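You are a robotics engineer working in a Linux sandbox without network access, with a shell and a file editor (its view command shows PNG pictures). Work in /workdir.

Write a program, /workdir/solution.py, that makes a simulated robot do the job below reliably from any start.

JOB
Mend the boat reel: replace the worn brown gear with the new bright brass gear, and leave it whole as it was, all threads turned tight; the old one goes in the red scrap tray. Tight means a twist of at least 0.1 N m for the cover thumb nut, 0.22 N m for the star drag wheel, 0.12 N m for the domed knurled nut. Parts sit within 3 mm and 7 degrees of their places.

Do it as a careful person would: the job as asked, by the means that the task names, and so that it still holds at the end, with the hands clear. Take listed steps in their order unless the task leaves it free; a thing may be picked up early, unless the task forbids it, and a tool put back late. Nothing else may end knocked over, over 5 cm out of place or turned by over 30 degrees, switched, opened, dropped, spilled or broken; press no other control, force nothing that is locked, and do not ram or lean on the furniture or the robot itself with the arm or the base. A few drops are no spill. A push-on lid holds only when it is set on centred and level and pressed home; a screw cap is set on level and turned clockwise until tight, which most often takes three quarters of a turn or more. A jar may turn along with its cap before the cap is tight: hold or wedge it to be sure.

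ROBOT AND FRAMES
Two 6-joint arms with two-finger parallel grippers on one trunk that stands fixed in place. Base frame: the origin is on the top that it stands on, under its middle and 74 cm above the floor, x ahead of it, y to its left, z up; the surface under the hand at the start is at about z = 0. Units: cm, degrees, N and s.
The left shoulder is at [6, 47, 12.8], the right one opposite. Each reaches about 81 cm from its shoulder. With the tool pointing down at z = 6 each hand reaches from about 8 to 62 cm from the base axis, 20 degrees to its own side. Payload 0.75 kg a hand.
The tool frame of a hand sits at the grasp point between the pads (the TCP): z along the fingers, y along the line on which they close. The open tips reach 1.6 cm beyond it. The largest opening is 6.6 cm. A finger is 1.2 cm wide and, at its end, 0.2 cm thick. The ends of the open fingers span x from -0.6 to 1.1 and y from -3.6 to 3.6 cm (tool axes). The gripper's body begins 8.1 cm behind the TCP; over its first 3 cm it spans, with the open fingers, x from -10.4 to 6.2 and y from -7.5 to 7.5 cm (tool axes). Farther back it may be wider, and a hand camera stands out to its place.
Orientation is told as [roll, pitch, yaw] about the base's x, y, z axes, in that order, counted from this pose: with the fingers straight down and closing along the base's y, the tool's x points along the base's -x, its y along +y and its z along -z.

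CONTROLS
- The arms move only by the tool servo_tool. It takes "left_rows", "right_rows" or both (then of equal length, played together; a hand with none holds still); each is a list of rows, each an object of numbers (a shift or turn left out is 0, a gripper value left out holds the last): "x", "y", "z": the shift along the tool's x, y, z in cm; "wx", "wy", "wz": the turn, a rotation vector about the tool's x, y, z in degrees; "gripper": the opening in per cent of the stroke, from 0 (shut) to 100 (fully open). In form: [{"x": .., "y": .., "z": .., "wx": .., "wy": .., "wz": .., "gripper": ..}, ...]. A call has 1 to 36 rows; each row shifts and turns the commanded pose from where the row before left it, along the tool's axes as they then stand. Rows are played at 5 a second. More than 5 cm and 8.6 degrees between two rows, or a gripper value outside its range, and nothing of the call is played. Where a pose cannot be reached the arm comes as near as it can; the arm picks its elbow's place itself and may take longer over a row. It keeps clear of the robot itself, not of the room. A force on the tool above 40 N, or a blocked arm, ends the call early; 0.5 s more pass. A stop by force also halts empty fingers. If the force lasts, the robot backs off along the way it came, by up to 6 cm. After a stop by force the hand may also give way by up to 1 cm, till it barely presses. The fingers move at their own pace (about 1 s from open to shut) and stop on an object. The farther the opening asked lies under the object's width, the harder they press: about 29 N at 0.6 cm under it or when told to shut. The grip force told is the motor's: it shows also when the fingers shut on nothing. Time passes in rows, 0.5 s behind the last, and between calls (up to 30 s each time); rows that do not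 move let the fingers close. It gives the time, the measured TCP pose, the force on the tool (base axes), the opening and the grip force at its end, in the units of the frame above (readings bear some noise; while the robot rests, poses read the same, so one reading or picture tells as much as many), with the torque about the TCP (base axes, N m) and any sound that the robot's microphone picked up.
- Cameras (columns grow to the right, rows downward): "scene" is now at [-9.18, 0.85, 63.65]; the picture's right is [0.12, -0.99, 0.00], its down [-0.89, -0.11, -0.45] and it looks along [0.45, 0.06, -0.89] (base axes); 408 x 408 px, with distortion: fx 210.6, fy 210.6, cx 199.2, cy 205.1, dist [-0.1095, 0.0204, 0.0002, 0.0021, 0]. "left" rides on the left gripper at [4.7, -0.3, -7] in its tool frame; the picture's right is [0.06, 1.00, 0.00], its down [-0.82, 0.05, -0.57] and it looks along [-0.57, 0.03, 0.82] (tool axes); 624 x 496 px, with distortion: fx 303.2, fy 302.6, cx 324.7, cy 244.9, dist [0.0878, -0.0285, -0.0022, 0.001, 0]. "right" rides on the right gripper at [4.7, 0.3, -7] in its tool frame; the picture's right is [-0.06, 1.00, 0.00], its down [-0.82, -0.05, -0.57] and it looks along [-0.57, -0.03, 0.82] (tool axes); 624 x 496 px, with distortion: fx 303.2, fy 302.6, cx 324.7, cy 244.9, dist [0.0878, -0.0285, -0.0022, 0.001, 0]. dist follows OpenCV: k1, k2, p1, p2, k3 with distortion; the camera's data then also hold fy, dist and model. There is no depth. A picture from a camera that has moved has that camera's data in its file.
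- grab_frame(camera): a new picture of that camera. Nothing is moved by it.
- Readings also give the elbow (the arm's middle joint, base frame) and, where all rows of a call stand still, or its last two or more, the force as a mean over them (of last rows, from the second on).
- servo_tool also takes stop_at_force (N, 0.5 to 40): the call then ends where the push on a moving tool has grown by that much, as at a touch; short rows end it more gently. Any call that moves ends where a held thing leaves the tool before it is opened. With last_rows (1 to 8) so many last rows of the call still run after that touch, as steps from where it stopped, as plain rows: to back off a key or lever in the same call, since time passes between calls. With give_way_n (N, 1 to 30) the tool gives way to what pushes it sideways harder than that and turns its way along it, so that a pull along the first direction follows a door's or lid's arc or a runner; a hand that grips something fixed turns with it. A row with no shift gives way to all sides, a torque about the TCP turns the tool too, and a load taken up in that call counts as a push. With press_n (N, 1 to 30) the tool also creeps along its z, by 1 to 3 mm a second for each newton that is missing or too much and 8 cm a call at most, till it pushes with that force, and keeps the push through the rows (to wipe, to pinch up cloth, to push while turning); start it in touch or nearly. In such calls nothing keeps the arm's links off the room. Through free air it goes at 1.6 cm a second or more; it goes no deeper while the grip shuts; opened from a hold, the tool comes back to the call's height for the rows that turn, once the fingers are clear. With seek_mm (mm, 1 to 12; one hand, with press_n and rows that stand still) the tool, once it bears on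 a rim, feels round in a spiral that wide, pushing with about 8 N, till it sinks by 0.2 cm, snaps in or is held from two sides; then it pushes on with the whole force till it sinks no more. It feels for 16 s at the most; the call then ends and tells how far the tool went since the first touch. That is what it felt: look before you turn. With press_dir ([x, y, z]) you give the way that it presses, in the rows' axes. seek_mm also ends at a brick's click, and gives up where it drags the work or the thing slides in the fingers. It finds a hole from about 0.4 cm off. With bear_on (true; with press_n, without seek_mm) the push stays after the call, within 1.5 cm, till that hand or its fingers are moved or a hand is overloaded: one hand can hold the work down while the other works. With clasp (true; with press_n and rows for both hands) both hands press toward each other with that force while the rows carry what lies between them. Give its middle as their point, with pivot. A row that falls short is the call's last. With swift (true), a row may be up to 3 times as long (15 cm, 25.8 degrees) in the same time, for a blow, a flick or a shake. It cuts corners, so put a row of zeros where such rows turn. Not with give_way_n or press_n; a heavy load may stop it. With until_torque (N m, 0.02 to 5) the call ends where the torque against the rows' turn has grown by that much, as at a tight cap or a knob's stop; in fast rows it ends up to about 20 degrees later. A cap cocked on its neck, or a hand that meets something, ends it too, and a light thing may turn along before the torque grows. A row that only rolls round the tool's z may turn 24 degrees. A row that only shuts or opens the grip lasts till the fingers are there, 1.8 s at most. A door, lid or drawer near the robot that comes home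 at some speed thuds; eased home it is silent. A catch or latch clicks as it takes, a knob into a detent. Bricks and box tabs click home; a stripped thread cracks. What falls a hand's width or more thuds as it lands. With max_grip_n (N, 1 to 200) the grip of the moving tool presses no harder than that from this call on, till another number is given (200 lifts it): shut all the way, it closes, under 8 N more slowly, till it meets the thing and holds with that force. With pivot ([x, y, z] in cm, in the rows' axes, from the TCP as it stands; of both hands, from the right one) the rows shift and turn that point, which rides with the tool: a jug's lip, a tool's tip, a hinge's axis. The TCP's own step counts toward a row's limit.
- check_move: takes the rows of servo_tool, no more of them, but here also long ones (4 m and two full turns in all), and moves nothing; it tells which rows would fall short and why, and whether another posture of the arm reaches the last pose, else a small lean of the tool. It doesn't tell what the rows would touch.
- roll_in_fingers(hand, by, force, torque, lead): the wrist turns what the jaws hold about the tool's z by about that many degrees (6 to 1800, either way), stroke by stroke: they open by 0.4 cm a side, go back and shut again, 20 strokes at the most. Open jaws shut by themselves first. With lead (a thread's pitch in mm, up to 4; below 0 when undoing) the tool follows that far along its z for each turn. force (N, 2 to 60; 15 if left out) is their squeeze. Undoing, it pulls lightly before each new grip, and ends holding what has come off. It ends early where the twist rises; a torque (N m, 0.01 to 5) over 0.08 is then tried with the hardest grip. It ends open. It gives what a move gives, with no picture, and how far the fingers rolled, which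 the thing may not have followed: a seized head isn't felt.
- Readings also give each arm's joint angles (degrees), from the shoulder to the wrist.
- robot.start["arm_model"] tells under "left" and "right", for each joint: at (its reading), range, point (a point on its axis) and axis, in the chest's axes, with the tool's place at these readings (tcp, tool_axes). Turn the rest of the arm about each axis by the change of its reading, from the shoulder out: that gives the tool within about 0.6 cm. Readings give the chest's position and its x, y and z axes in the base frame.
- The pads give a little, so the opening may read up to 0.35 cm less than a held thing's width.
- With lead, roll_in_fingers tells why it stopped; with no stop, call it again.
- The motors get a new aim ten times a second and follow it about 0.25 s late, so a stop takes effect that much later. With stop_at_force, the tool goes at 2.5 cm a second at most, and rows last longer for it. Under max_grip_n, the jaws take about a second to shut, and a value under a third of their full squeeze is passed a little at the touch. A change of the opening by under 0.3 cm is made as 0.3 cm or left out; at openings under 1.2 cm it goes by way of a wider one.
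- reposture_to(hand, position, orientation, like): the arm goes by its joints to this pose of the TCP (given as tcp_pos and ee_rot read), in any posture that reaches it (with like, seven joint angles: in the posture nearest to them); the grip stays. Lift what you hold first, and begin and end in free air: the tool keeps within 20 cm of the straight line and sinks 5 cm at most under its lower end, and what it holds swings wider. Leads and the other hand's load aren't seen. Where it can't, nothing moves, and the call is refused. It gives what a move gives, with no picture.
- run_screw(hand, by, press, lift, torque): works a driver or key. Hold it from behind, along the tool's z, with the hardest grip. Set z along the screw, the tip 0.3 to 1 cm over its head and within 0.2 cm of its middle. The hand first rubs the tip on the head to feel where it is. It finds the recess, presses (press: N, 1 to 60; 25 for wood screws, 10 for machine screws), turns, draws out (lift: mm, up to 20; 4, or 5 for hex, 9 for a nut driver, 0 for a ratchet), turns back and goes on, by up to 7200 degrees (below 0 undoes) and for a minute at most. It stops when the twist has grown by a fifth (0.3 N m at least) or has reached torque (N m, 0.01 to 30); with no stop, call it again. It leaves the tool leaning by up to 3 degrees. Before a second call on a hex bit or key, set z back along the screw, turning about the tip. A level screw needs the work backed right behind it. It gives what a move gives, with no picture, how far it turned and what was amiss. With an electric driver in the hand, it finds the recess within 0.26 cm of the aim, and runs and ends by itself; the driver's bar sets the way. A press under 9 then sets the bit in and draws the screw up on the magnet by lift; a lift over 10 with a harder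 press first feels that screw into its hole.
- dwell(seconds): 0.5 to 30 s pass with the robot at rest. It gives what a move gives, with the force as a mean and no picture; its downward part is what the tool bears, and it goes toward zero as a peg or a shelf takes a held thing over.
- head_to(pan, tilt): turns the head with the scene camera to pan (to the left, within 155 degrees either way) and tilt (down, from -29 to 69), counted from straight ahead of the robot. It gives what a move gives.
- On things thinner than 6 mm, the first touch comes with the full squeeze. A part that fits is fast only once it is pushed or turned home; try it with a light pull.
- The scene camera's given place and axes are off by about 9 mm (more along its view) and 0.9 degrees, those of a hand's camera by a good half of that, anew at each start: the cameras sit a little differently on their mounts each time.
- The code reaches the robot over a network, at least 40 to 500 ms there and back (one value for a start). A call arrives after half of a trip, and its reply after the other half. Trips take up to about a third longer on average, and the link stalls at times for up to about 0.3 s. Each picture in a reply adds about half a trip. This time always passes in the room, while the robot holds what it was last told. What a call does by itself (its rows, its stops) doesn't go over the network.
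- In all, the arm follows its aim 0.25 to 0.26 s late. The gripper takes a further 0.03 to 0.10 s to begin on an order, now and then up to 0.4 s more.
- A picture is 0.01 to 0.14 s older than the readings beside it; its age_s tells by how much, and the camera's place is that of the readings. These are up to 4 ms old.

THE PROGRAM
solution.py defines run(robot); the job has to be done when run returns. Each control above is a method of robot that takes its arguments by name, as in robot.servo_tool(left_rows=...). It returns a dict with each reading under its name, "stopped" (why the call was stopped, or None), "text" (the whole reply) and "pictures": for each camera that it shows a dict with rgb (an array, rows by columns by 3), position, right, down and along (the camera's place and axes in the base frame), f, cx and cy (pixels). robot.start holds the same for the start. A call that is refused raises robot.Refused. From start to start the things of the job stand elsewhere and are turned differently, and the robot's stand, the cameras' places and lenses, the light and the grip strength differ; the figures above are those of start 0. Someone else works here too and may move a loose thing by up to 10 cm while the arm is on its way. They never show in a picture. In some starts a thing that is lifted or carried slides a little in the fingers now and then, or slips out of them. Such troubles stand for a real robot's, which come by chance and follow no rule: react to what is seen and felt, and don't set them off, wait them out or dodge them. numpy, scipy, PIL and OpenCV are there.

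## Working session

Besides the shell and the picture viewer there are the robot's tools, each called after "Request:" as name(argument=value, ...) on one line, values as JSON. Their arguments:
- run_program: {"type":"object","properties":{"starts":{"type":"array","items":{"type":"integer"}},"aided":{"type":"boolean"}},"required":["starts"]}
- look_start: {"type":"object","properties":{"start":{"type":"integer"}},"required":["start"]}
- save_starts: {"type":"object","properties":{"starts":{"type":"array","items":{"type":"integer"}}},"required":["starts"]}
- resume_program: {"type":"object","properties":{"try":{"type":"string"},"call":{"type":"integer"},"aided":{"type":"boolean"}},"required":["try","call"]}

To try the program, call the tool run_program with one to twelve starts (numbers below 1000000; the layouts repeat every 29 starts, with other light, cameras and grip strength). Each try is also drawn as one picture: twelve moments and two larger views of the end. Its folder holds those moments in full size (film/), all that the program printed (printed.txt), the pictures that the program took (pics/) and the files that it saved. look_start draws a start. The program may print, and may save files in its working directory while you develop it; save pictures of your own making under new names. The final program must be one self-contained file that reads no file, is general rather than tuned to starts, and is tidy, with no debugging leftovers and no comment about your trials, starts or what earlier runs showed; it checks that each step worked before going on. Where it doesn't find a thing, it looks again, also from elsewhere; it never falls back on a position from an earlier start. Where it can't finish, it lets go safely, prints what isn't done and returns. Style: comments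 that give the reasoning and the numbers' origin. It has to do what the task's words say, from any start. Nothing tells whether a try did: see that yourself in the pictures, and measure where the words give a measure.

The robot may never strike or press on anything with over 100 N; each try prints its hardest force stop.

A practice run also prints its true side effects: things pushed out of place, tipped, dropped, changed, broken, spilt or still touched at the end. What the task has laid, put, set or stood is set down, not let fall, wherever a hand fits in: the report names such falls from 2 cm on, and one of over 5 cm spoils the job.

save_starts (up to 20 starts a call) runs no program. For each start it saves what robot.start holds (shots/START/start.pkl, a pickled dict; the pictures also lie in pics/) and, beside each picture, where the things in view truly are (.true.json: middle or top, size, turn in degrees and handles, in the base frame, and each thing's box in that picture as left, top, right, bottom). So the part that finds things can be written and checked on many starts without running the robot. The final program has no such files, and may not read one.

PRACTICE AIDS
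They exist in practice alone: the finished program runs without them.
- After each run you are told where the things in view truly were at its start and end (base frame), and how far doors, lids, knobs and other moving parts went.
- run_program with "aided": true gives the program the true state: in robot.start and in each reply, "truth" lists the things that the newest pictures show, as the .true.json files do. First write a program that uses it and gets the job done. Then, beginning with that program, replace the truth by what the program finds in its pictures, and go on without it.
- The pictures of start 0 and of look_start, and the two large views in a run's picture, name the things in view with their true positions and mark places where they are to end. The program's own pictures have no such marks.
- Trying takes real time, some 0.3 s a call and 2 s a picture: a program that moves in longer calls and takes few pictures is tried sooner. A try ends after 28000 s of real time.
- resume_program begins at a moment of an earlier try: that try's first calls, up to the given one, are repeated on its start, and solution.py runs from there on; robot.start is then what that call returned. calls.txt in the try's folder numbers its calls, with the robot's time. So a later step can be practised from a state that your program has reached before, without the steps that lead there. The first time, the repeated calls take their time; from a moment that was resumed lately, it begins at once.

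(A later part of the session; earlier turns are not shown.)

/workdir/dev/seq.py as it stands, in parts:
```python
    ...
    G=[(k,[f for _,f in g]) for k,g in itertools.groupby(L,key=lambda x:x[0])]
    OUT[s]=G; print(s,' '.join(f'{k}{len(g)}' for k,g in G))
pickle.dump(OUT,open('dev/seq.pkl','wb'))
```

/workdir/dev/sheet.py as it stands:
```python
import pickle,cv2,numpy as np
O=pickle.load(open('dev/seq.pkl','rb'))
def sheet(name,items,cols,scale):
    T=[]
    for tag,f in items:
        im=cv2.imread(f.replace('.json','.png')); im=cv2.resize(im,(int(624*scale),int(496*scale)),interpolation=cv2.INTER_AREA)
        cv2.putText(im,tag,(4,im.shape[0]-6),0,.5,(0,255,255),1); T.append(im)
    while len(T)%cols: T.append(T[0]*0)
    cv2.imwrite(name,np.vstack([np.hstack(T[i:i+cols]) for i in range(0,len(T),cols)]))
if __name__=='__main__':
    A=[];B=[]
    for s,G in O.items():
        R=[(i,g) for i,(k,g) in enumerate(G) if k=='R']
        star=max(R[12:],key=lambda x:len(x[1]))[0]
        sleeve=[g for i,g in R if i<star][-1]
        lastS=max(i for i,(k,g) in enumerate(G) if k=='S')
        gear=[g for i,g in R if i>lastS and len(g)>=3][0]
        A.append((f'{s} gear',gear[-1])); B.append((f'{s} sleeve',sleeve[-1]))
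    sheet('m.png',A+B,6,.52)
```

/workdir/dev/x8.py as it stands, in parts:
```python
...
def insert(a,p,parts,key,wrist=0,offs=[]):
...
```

View /workdir/m.png

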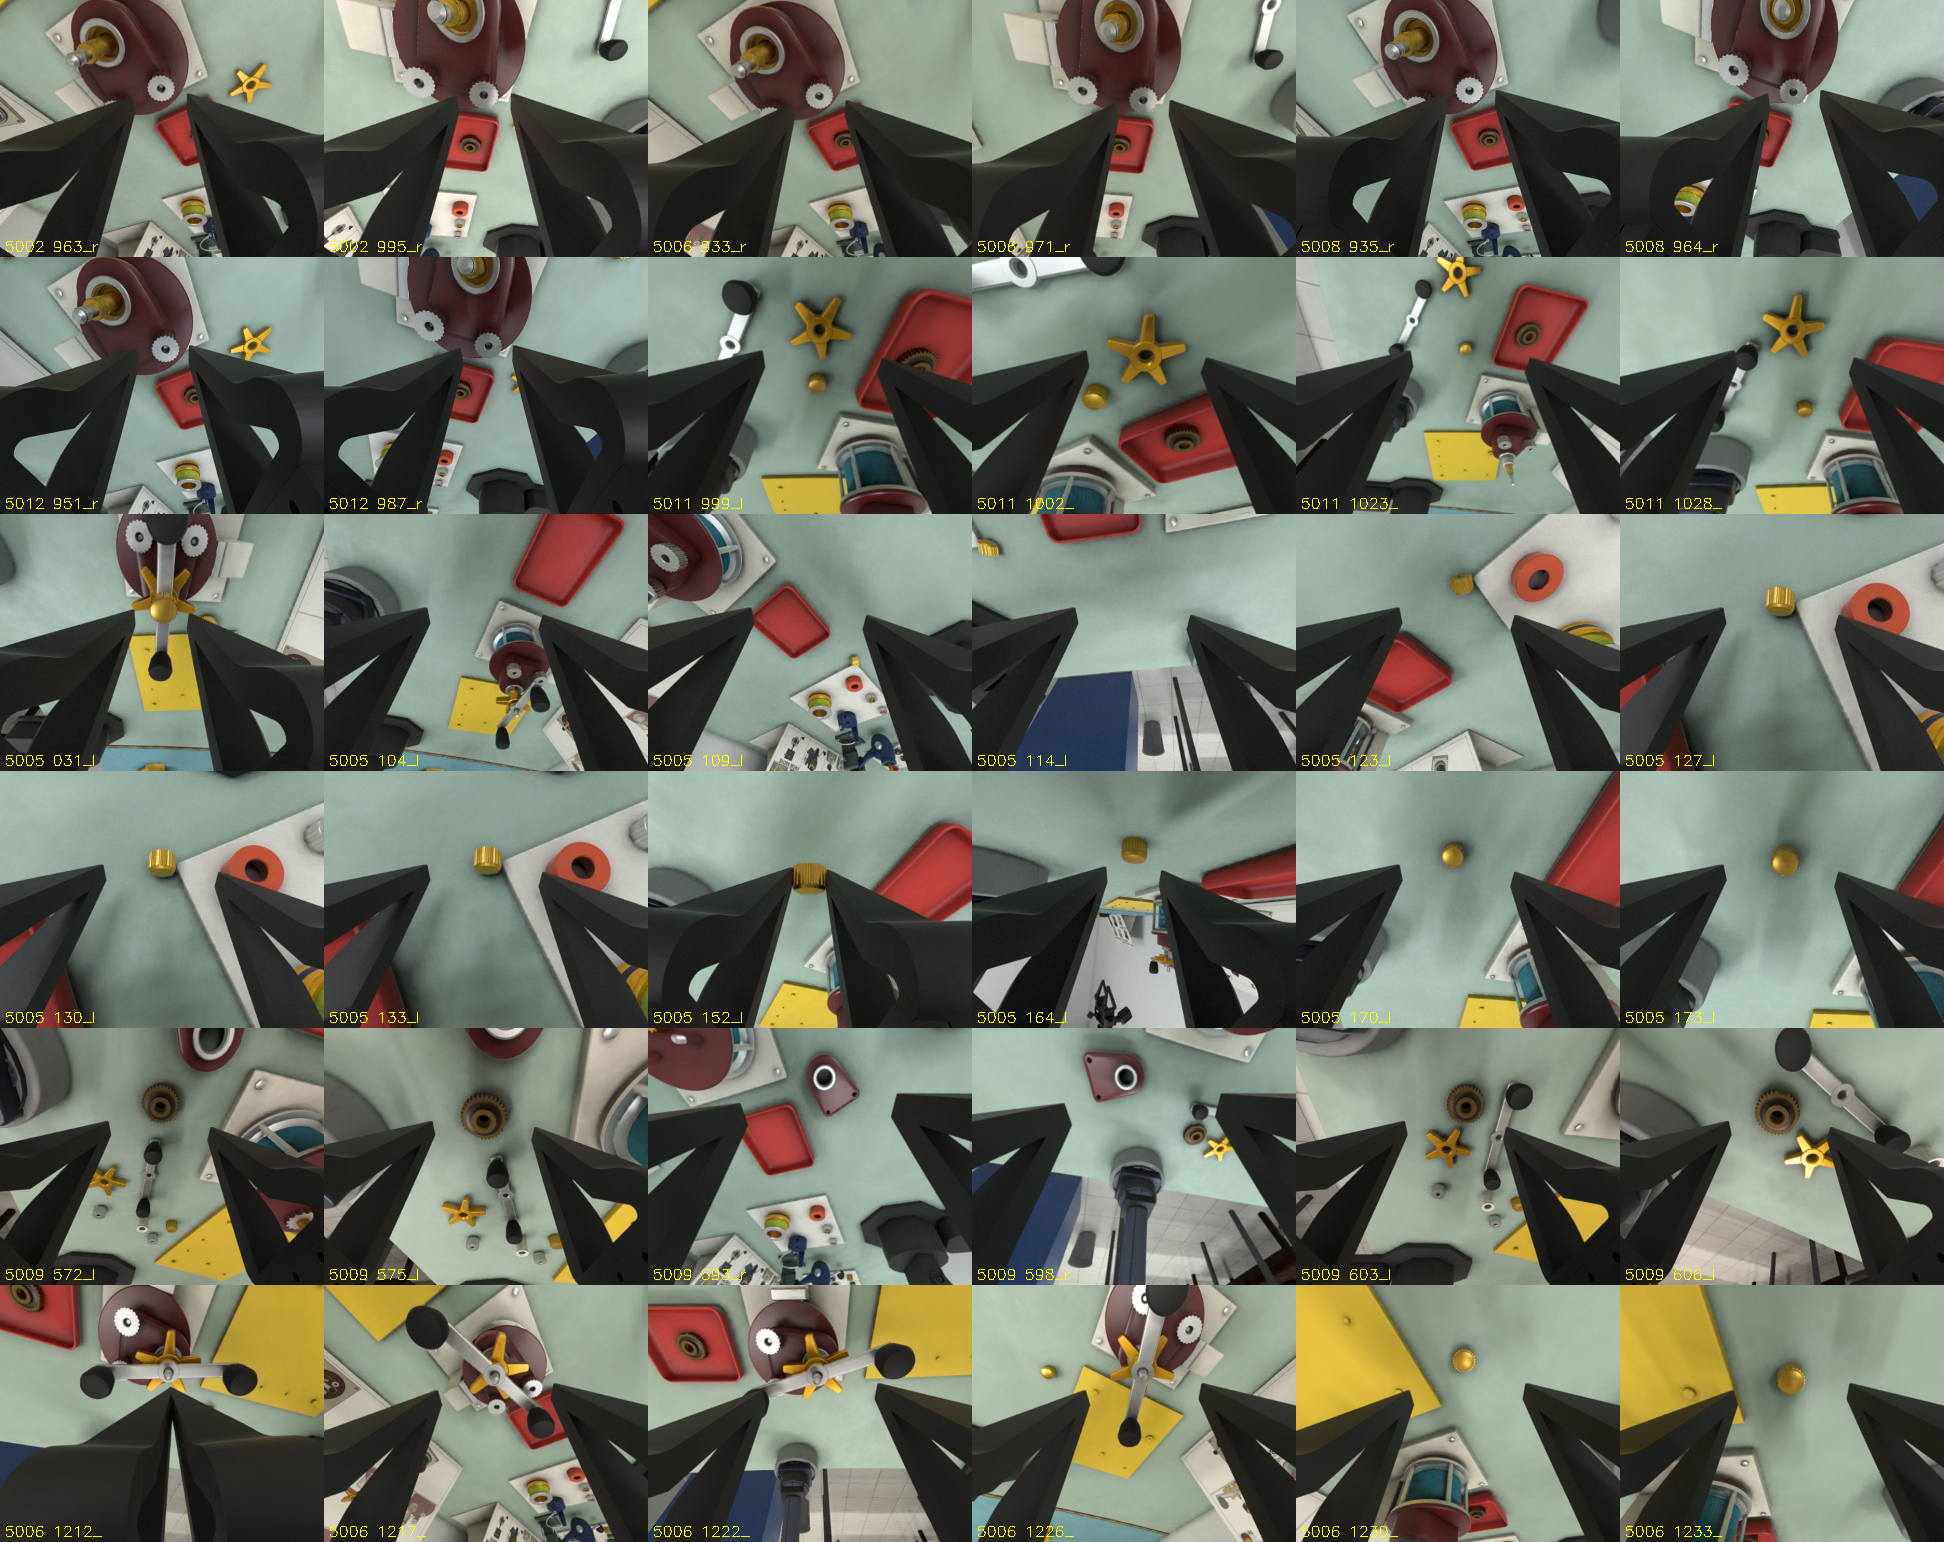

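View /workdir/m2.png

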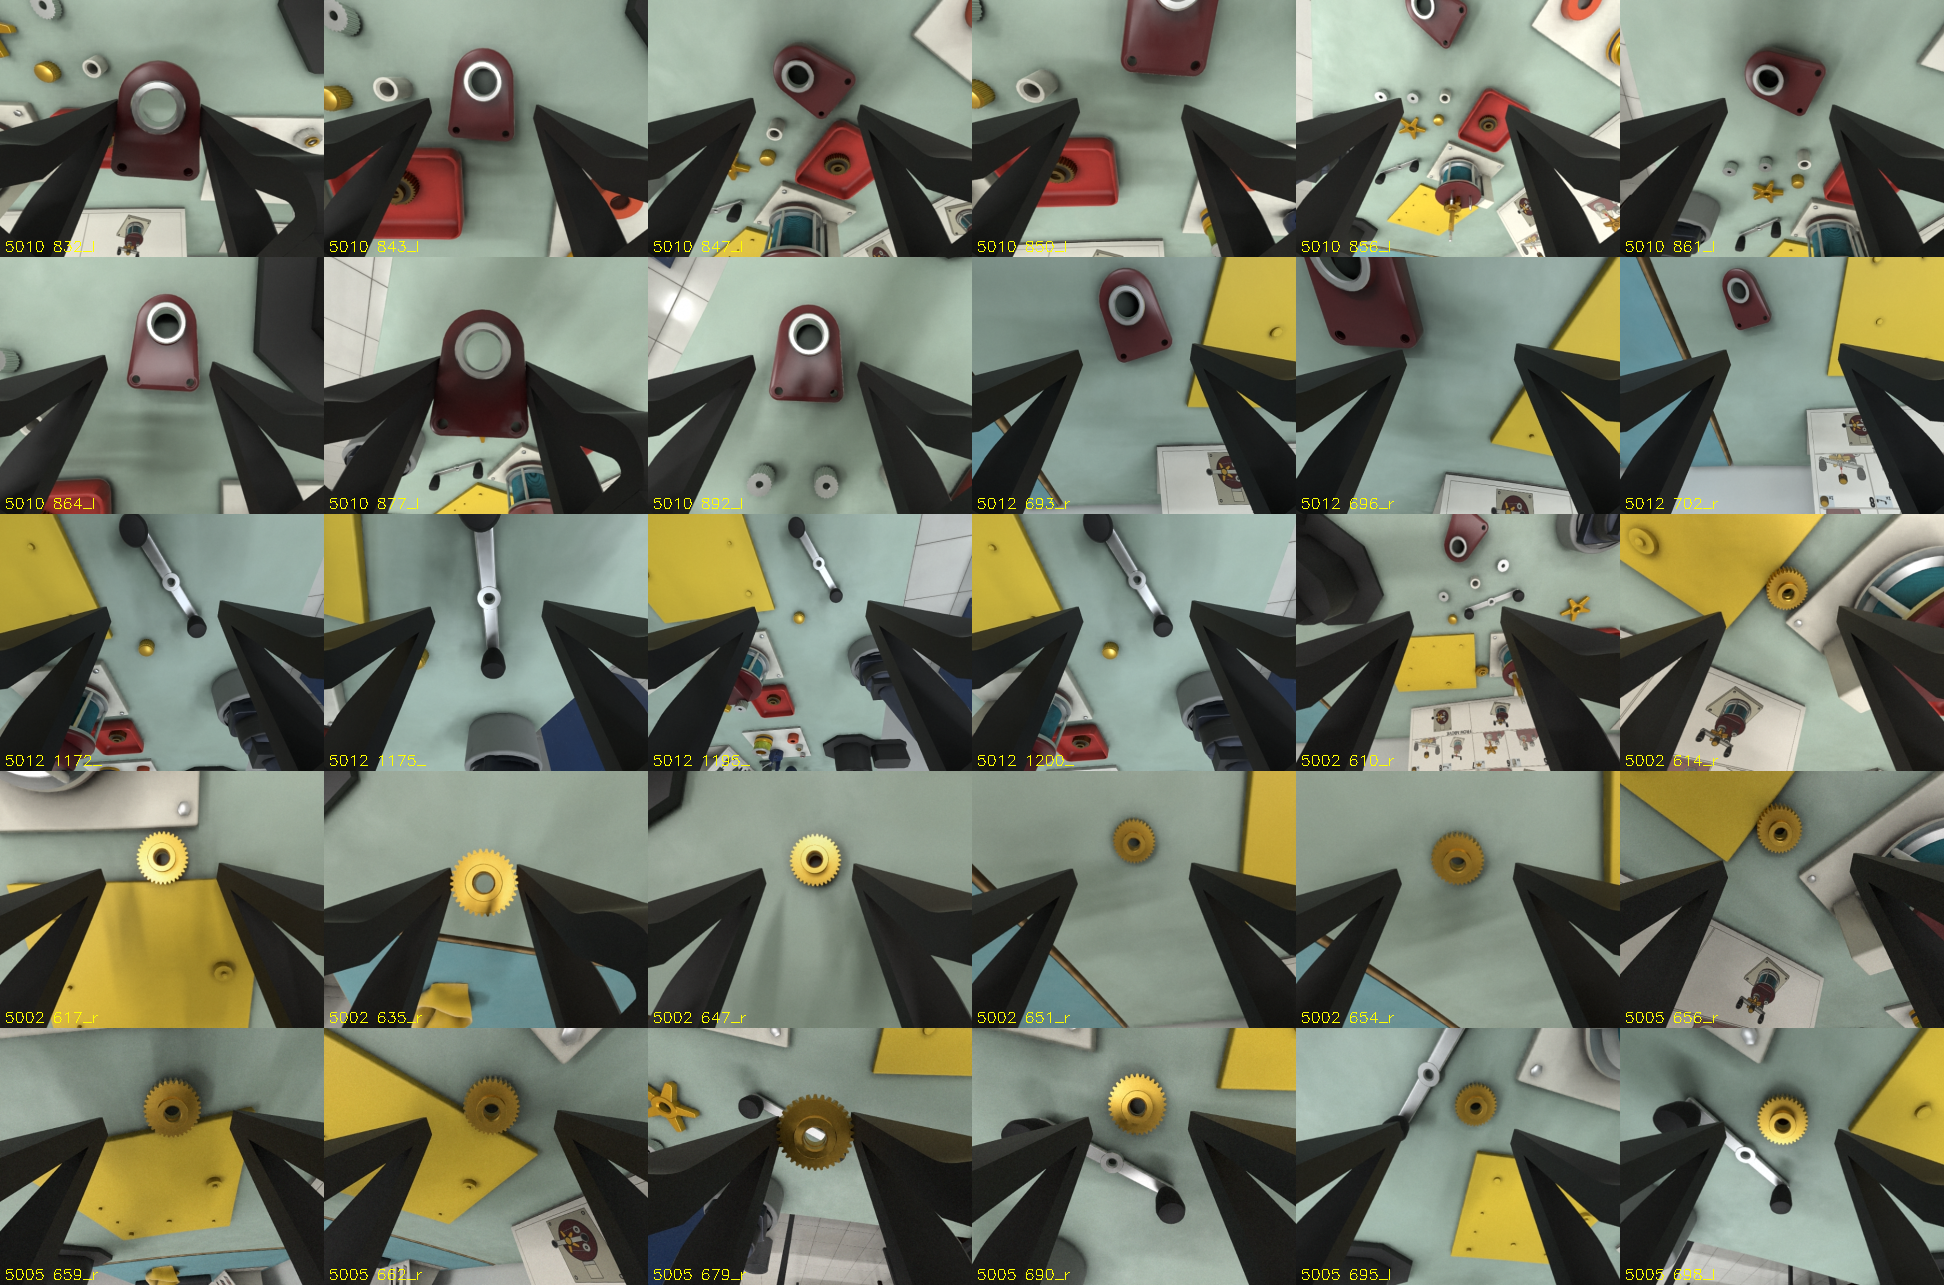

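```bash
cd /workdir && python3 - <<'E'
import sys; sys.path.insert(0,'dev')
from sheet import *
G=O[5010]; names=[f'{k}{len(g)}' for k,g in G]; i=names.index('b4')
sheet('m.png',[(f.split('/')[-1][:5],f) for f in G[i-1][1]+G[i+3][1]],4,.7)
E
cmp solution.py backup/final_090.py && cmp solution.py runs/090_start5012/solution.py && echo "final = tested file"; grep -n -i "open(\|print(\|pickle\|imwrite\|truth\|trial\|debug\|start [0-9]\|earlier run" solution.py; python3 -m pyflakes solution.py 2>&1 | head -5; grep -n "^import\|^from" solution.py; cp -r src backup/src_090
```

```text
final = tested file
1960:        print(f"Stopped, because {trouble}.")
1961:        print("Not done:", ", ".join(f"{step.__name__} the {part.name}" for step, part in steps))
python3.13: No module named pyflakes
15:from contextlib import suppress
16:from functools import lru_cache
18:import cv2
19:import numpy as np
20:from scipy.optimize import least_squares
21:from scipy.spatial.transform import Rotation
```

View /workdir/m.png

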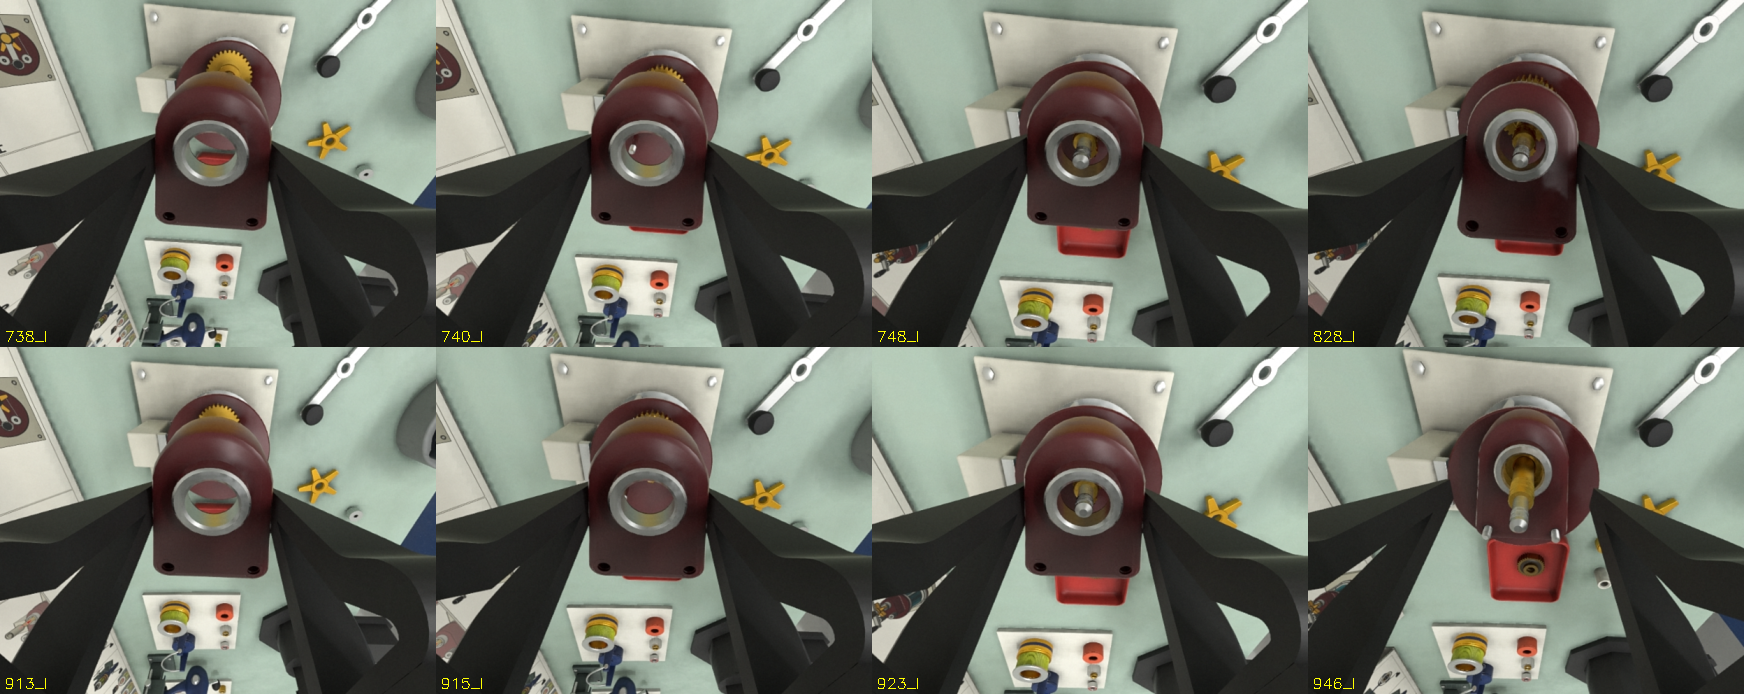

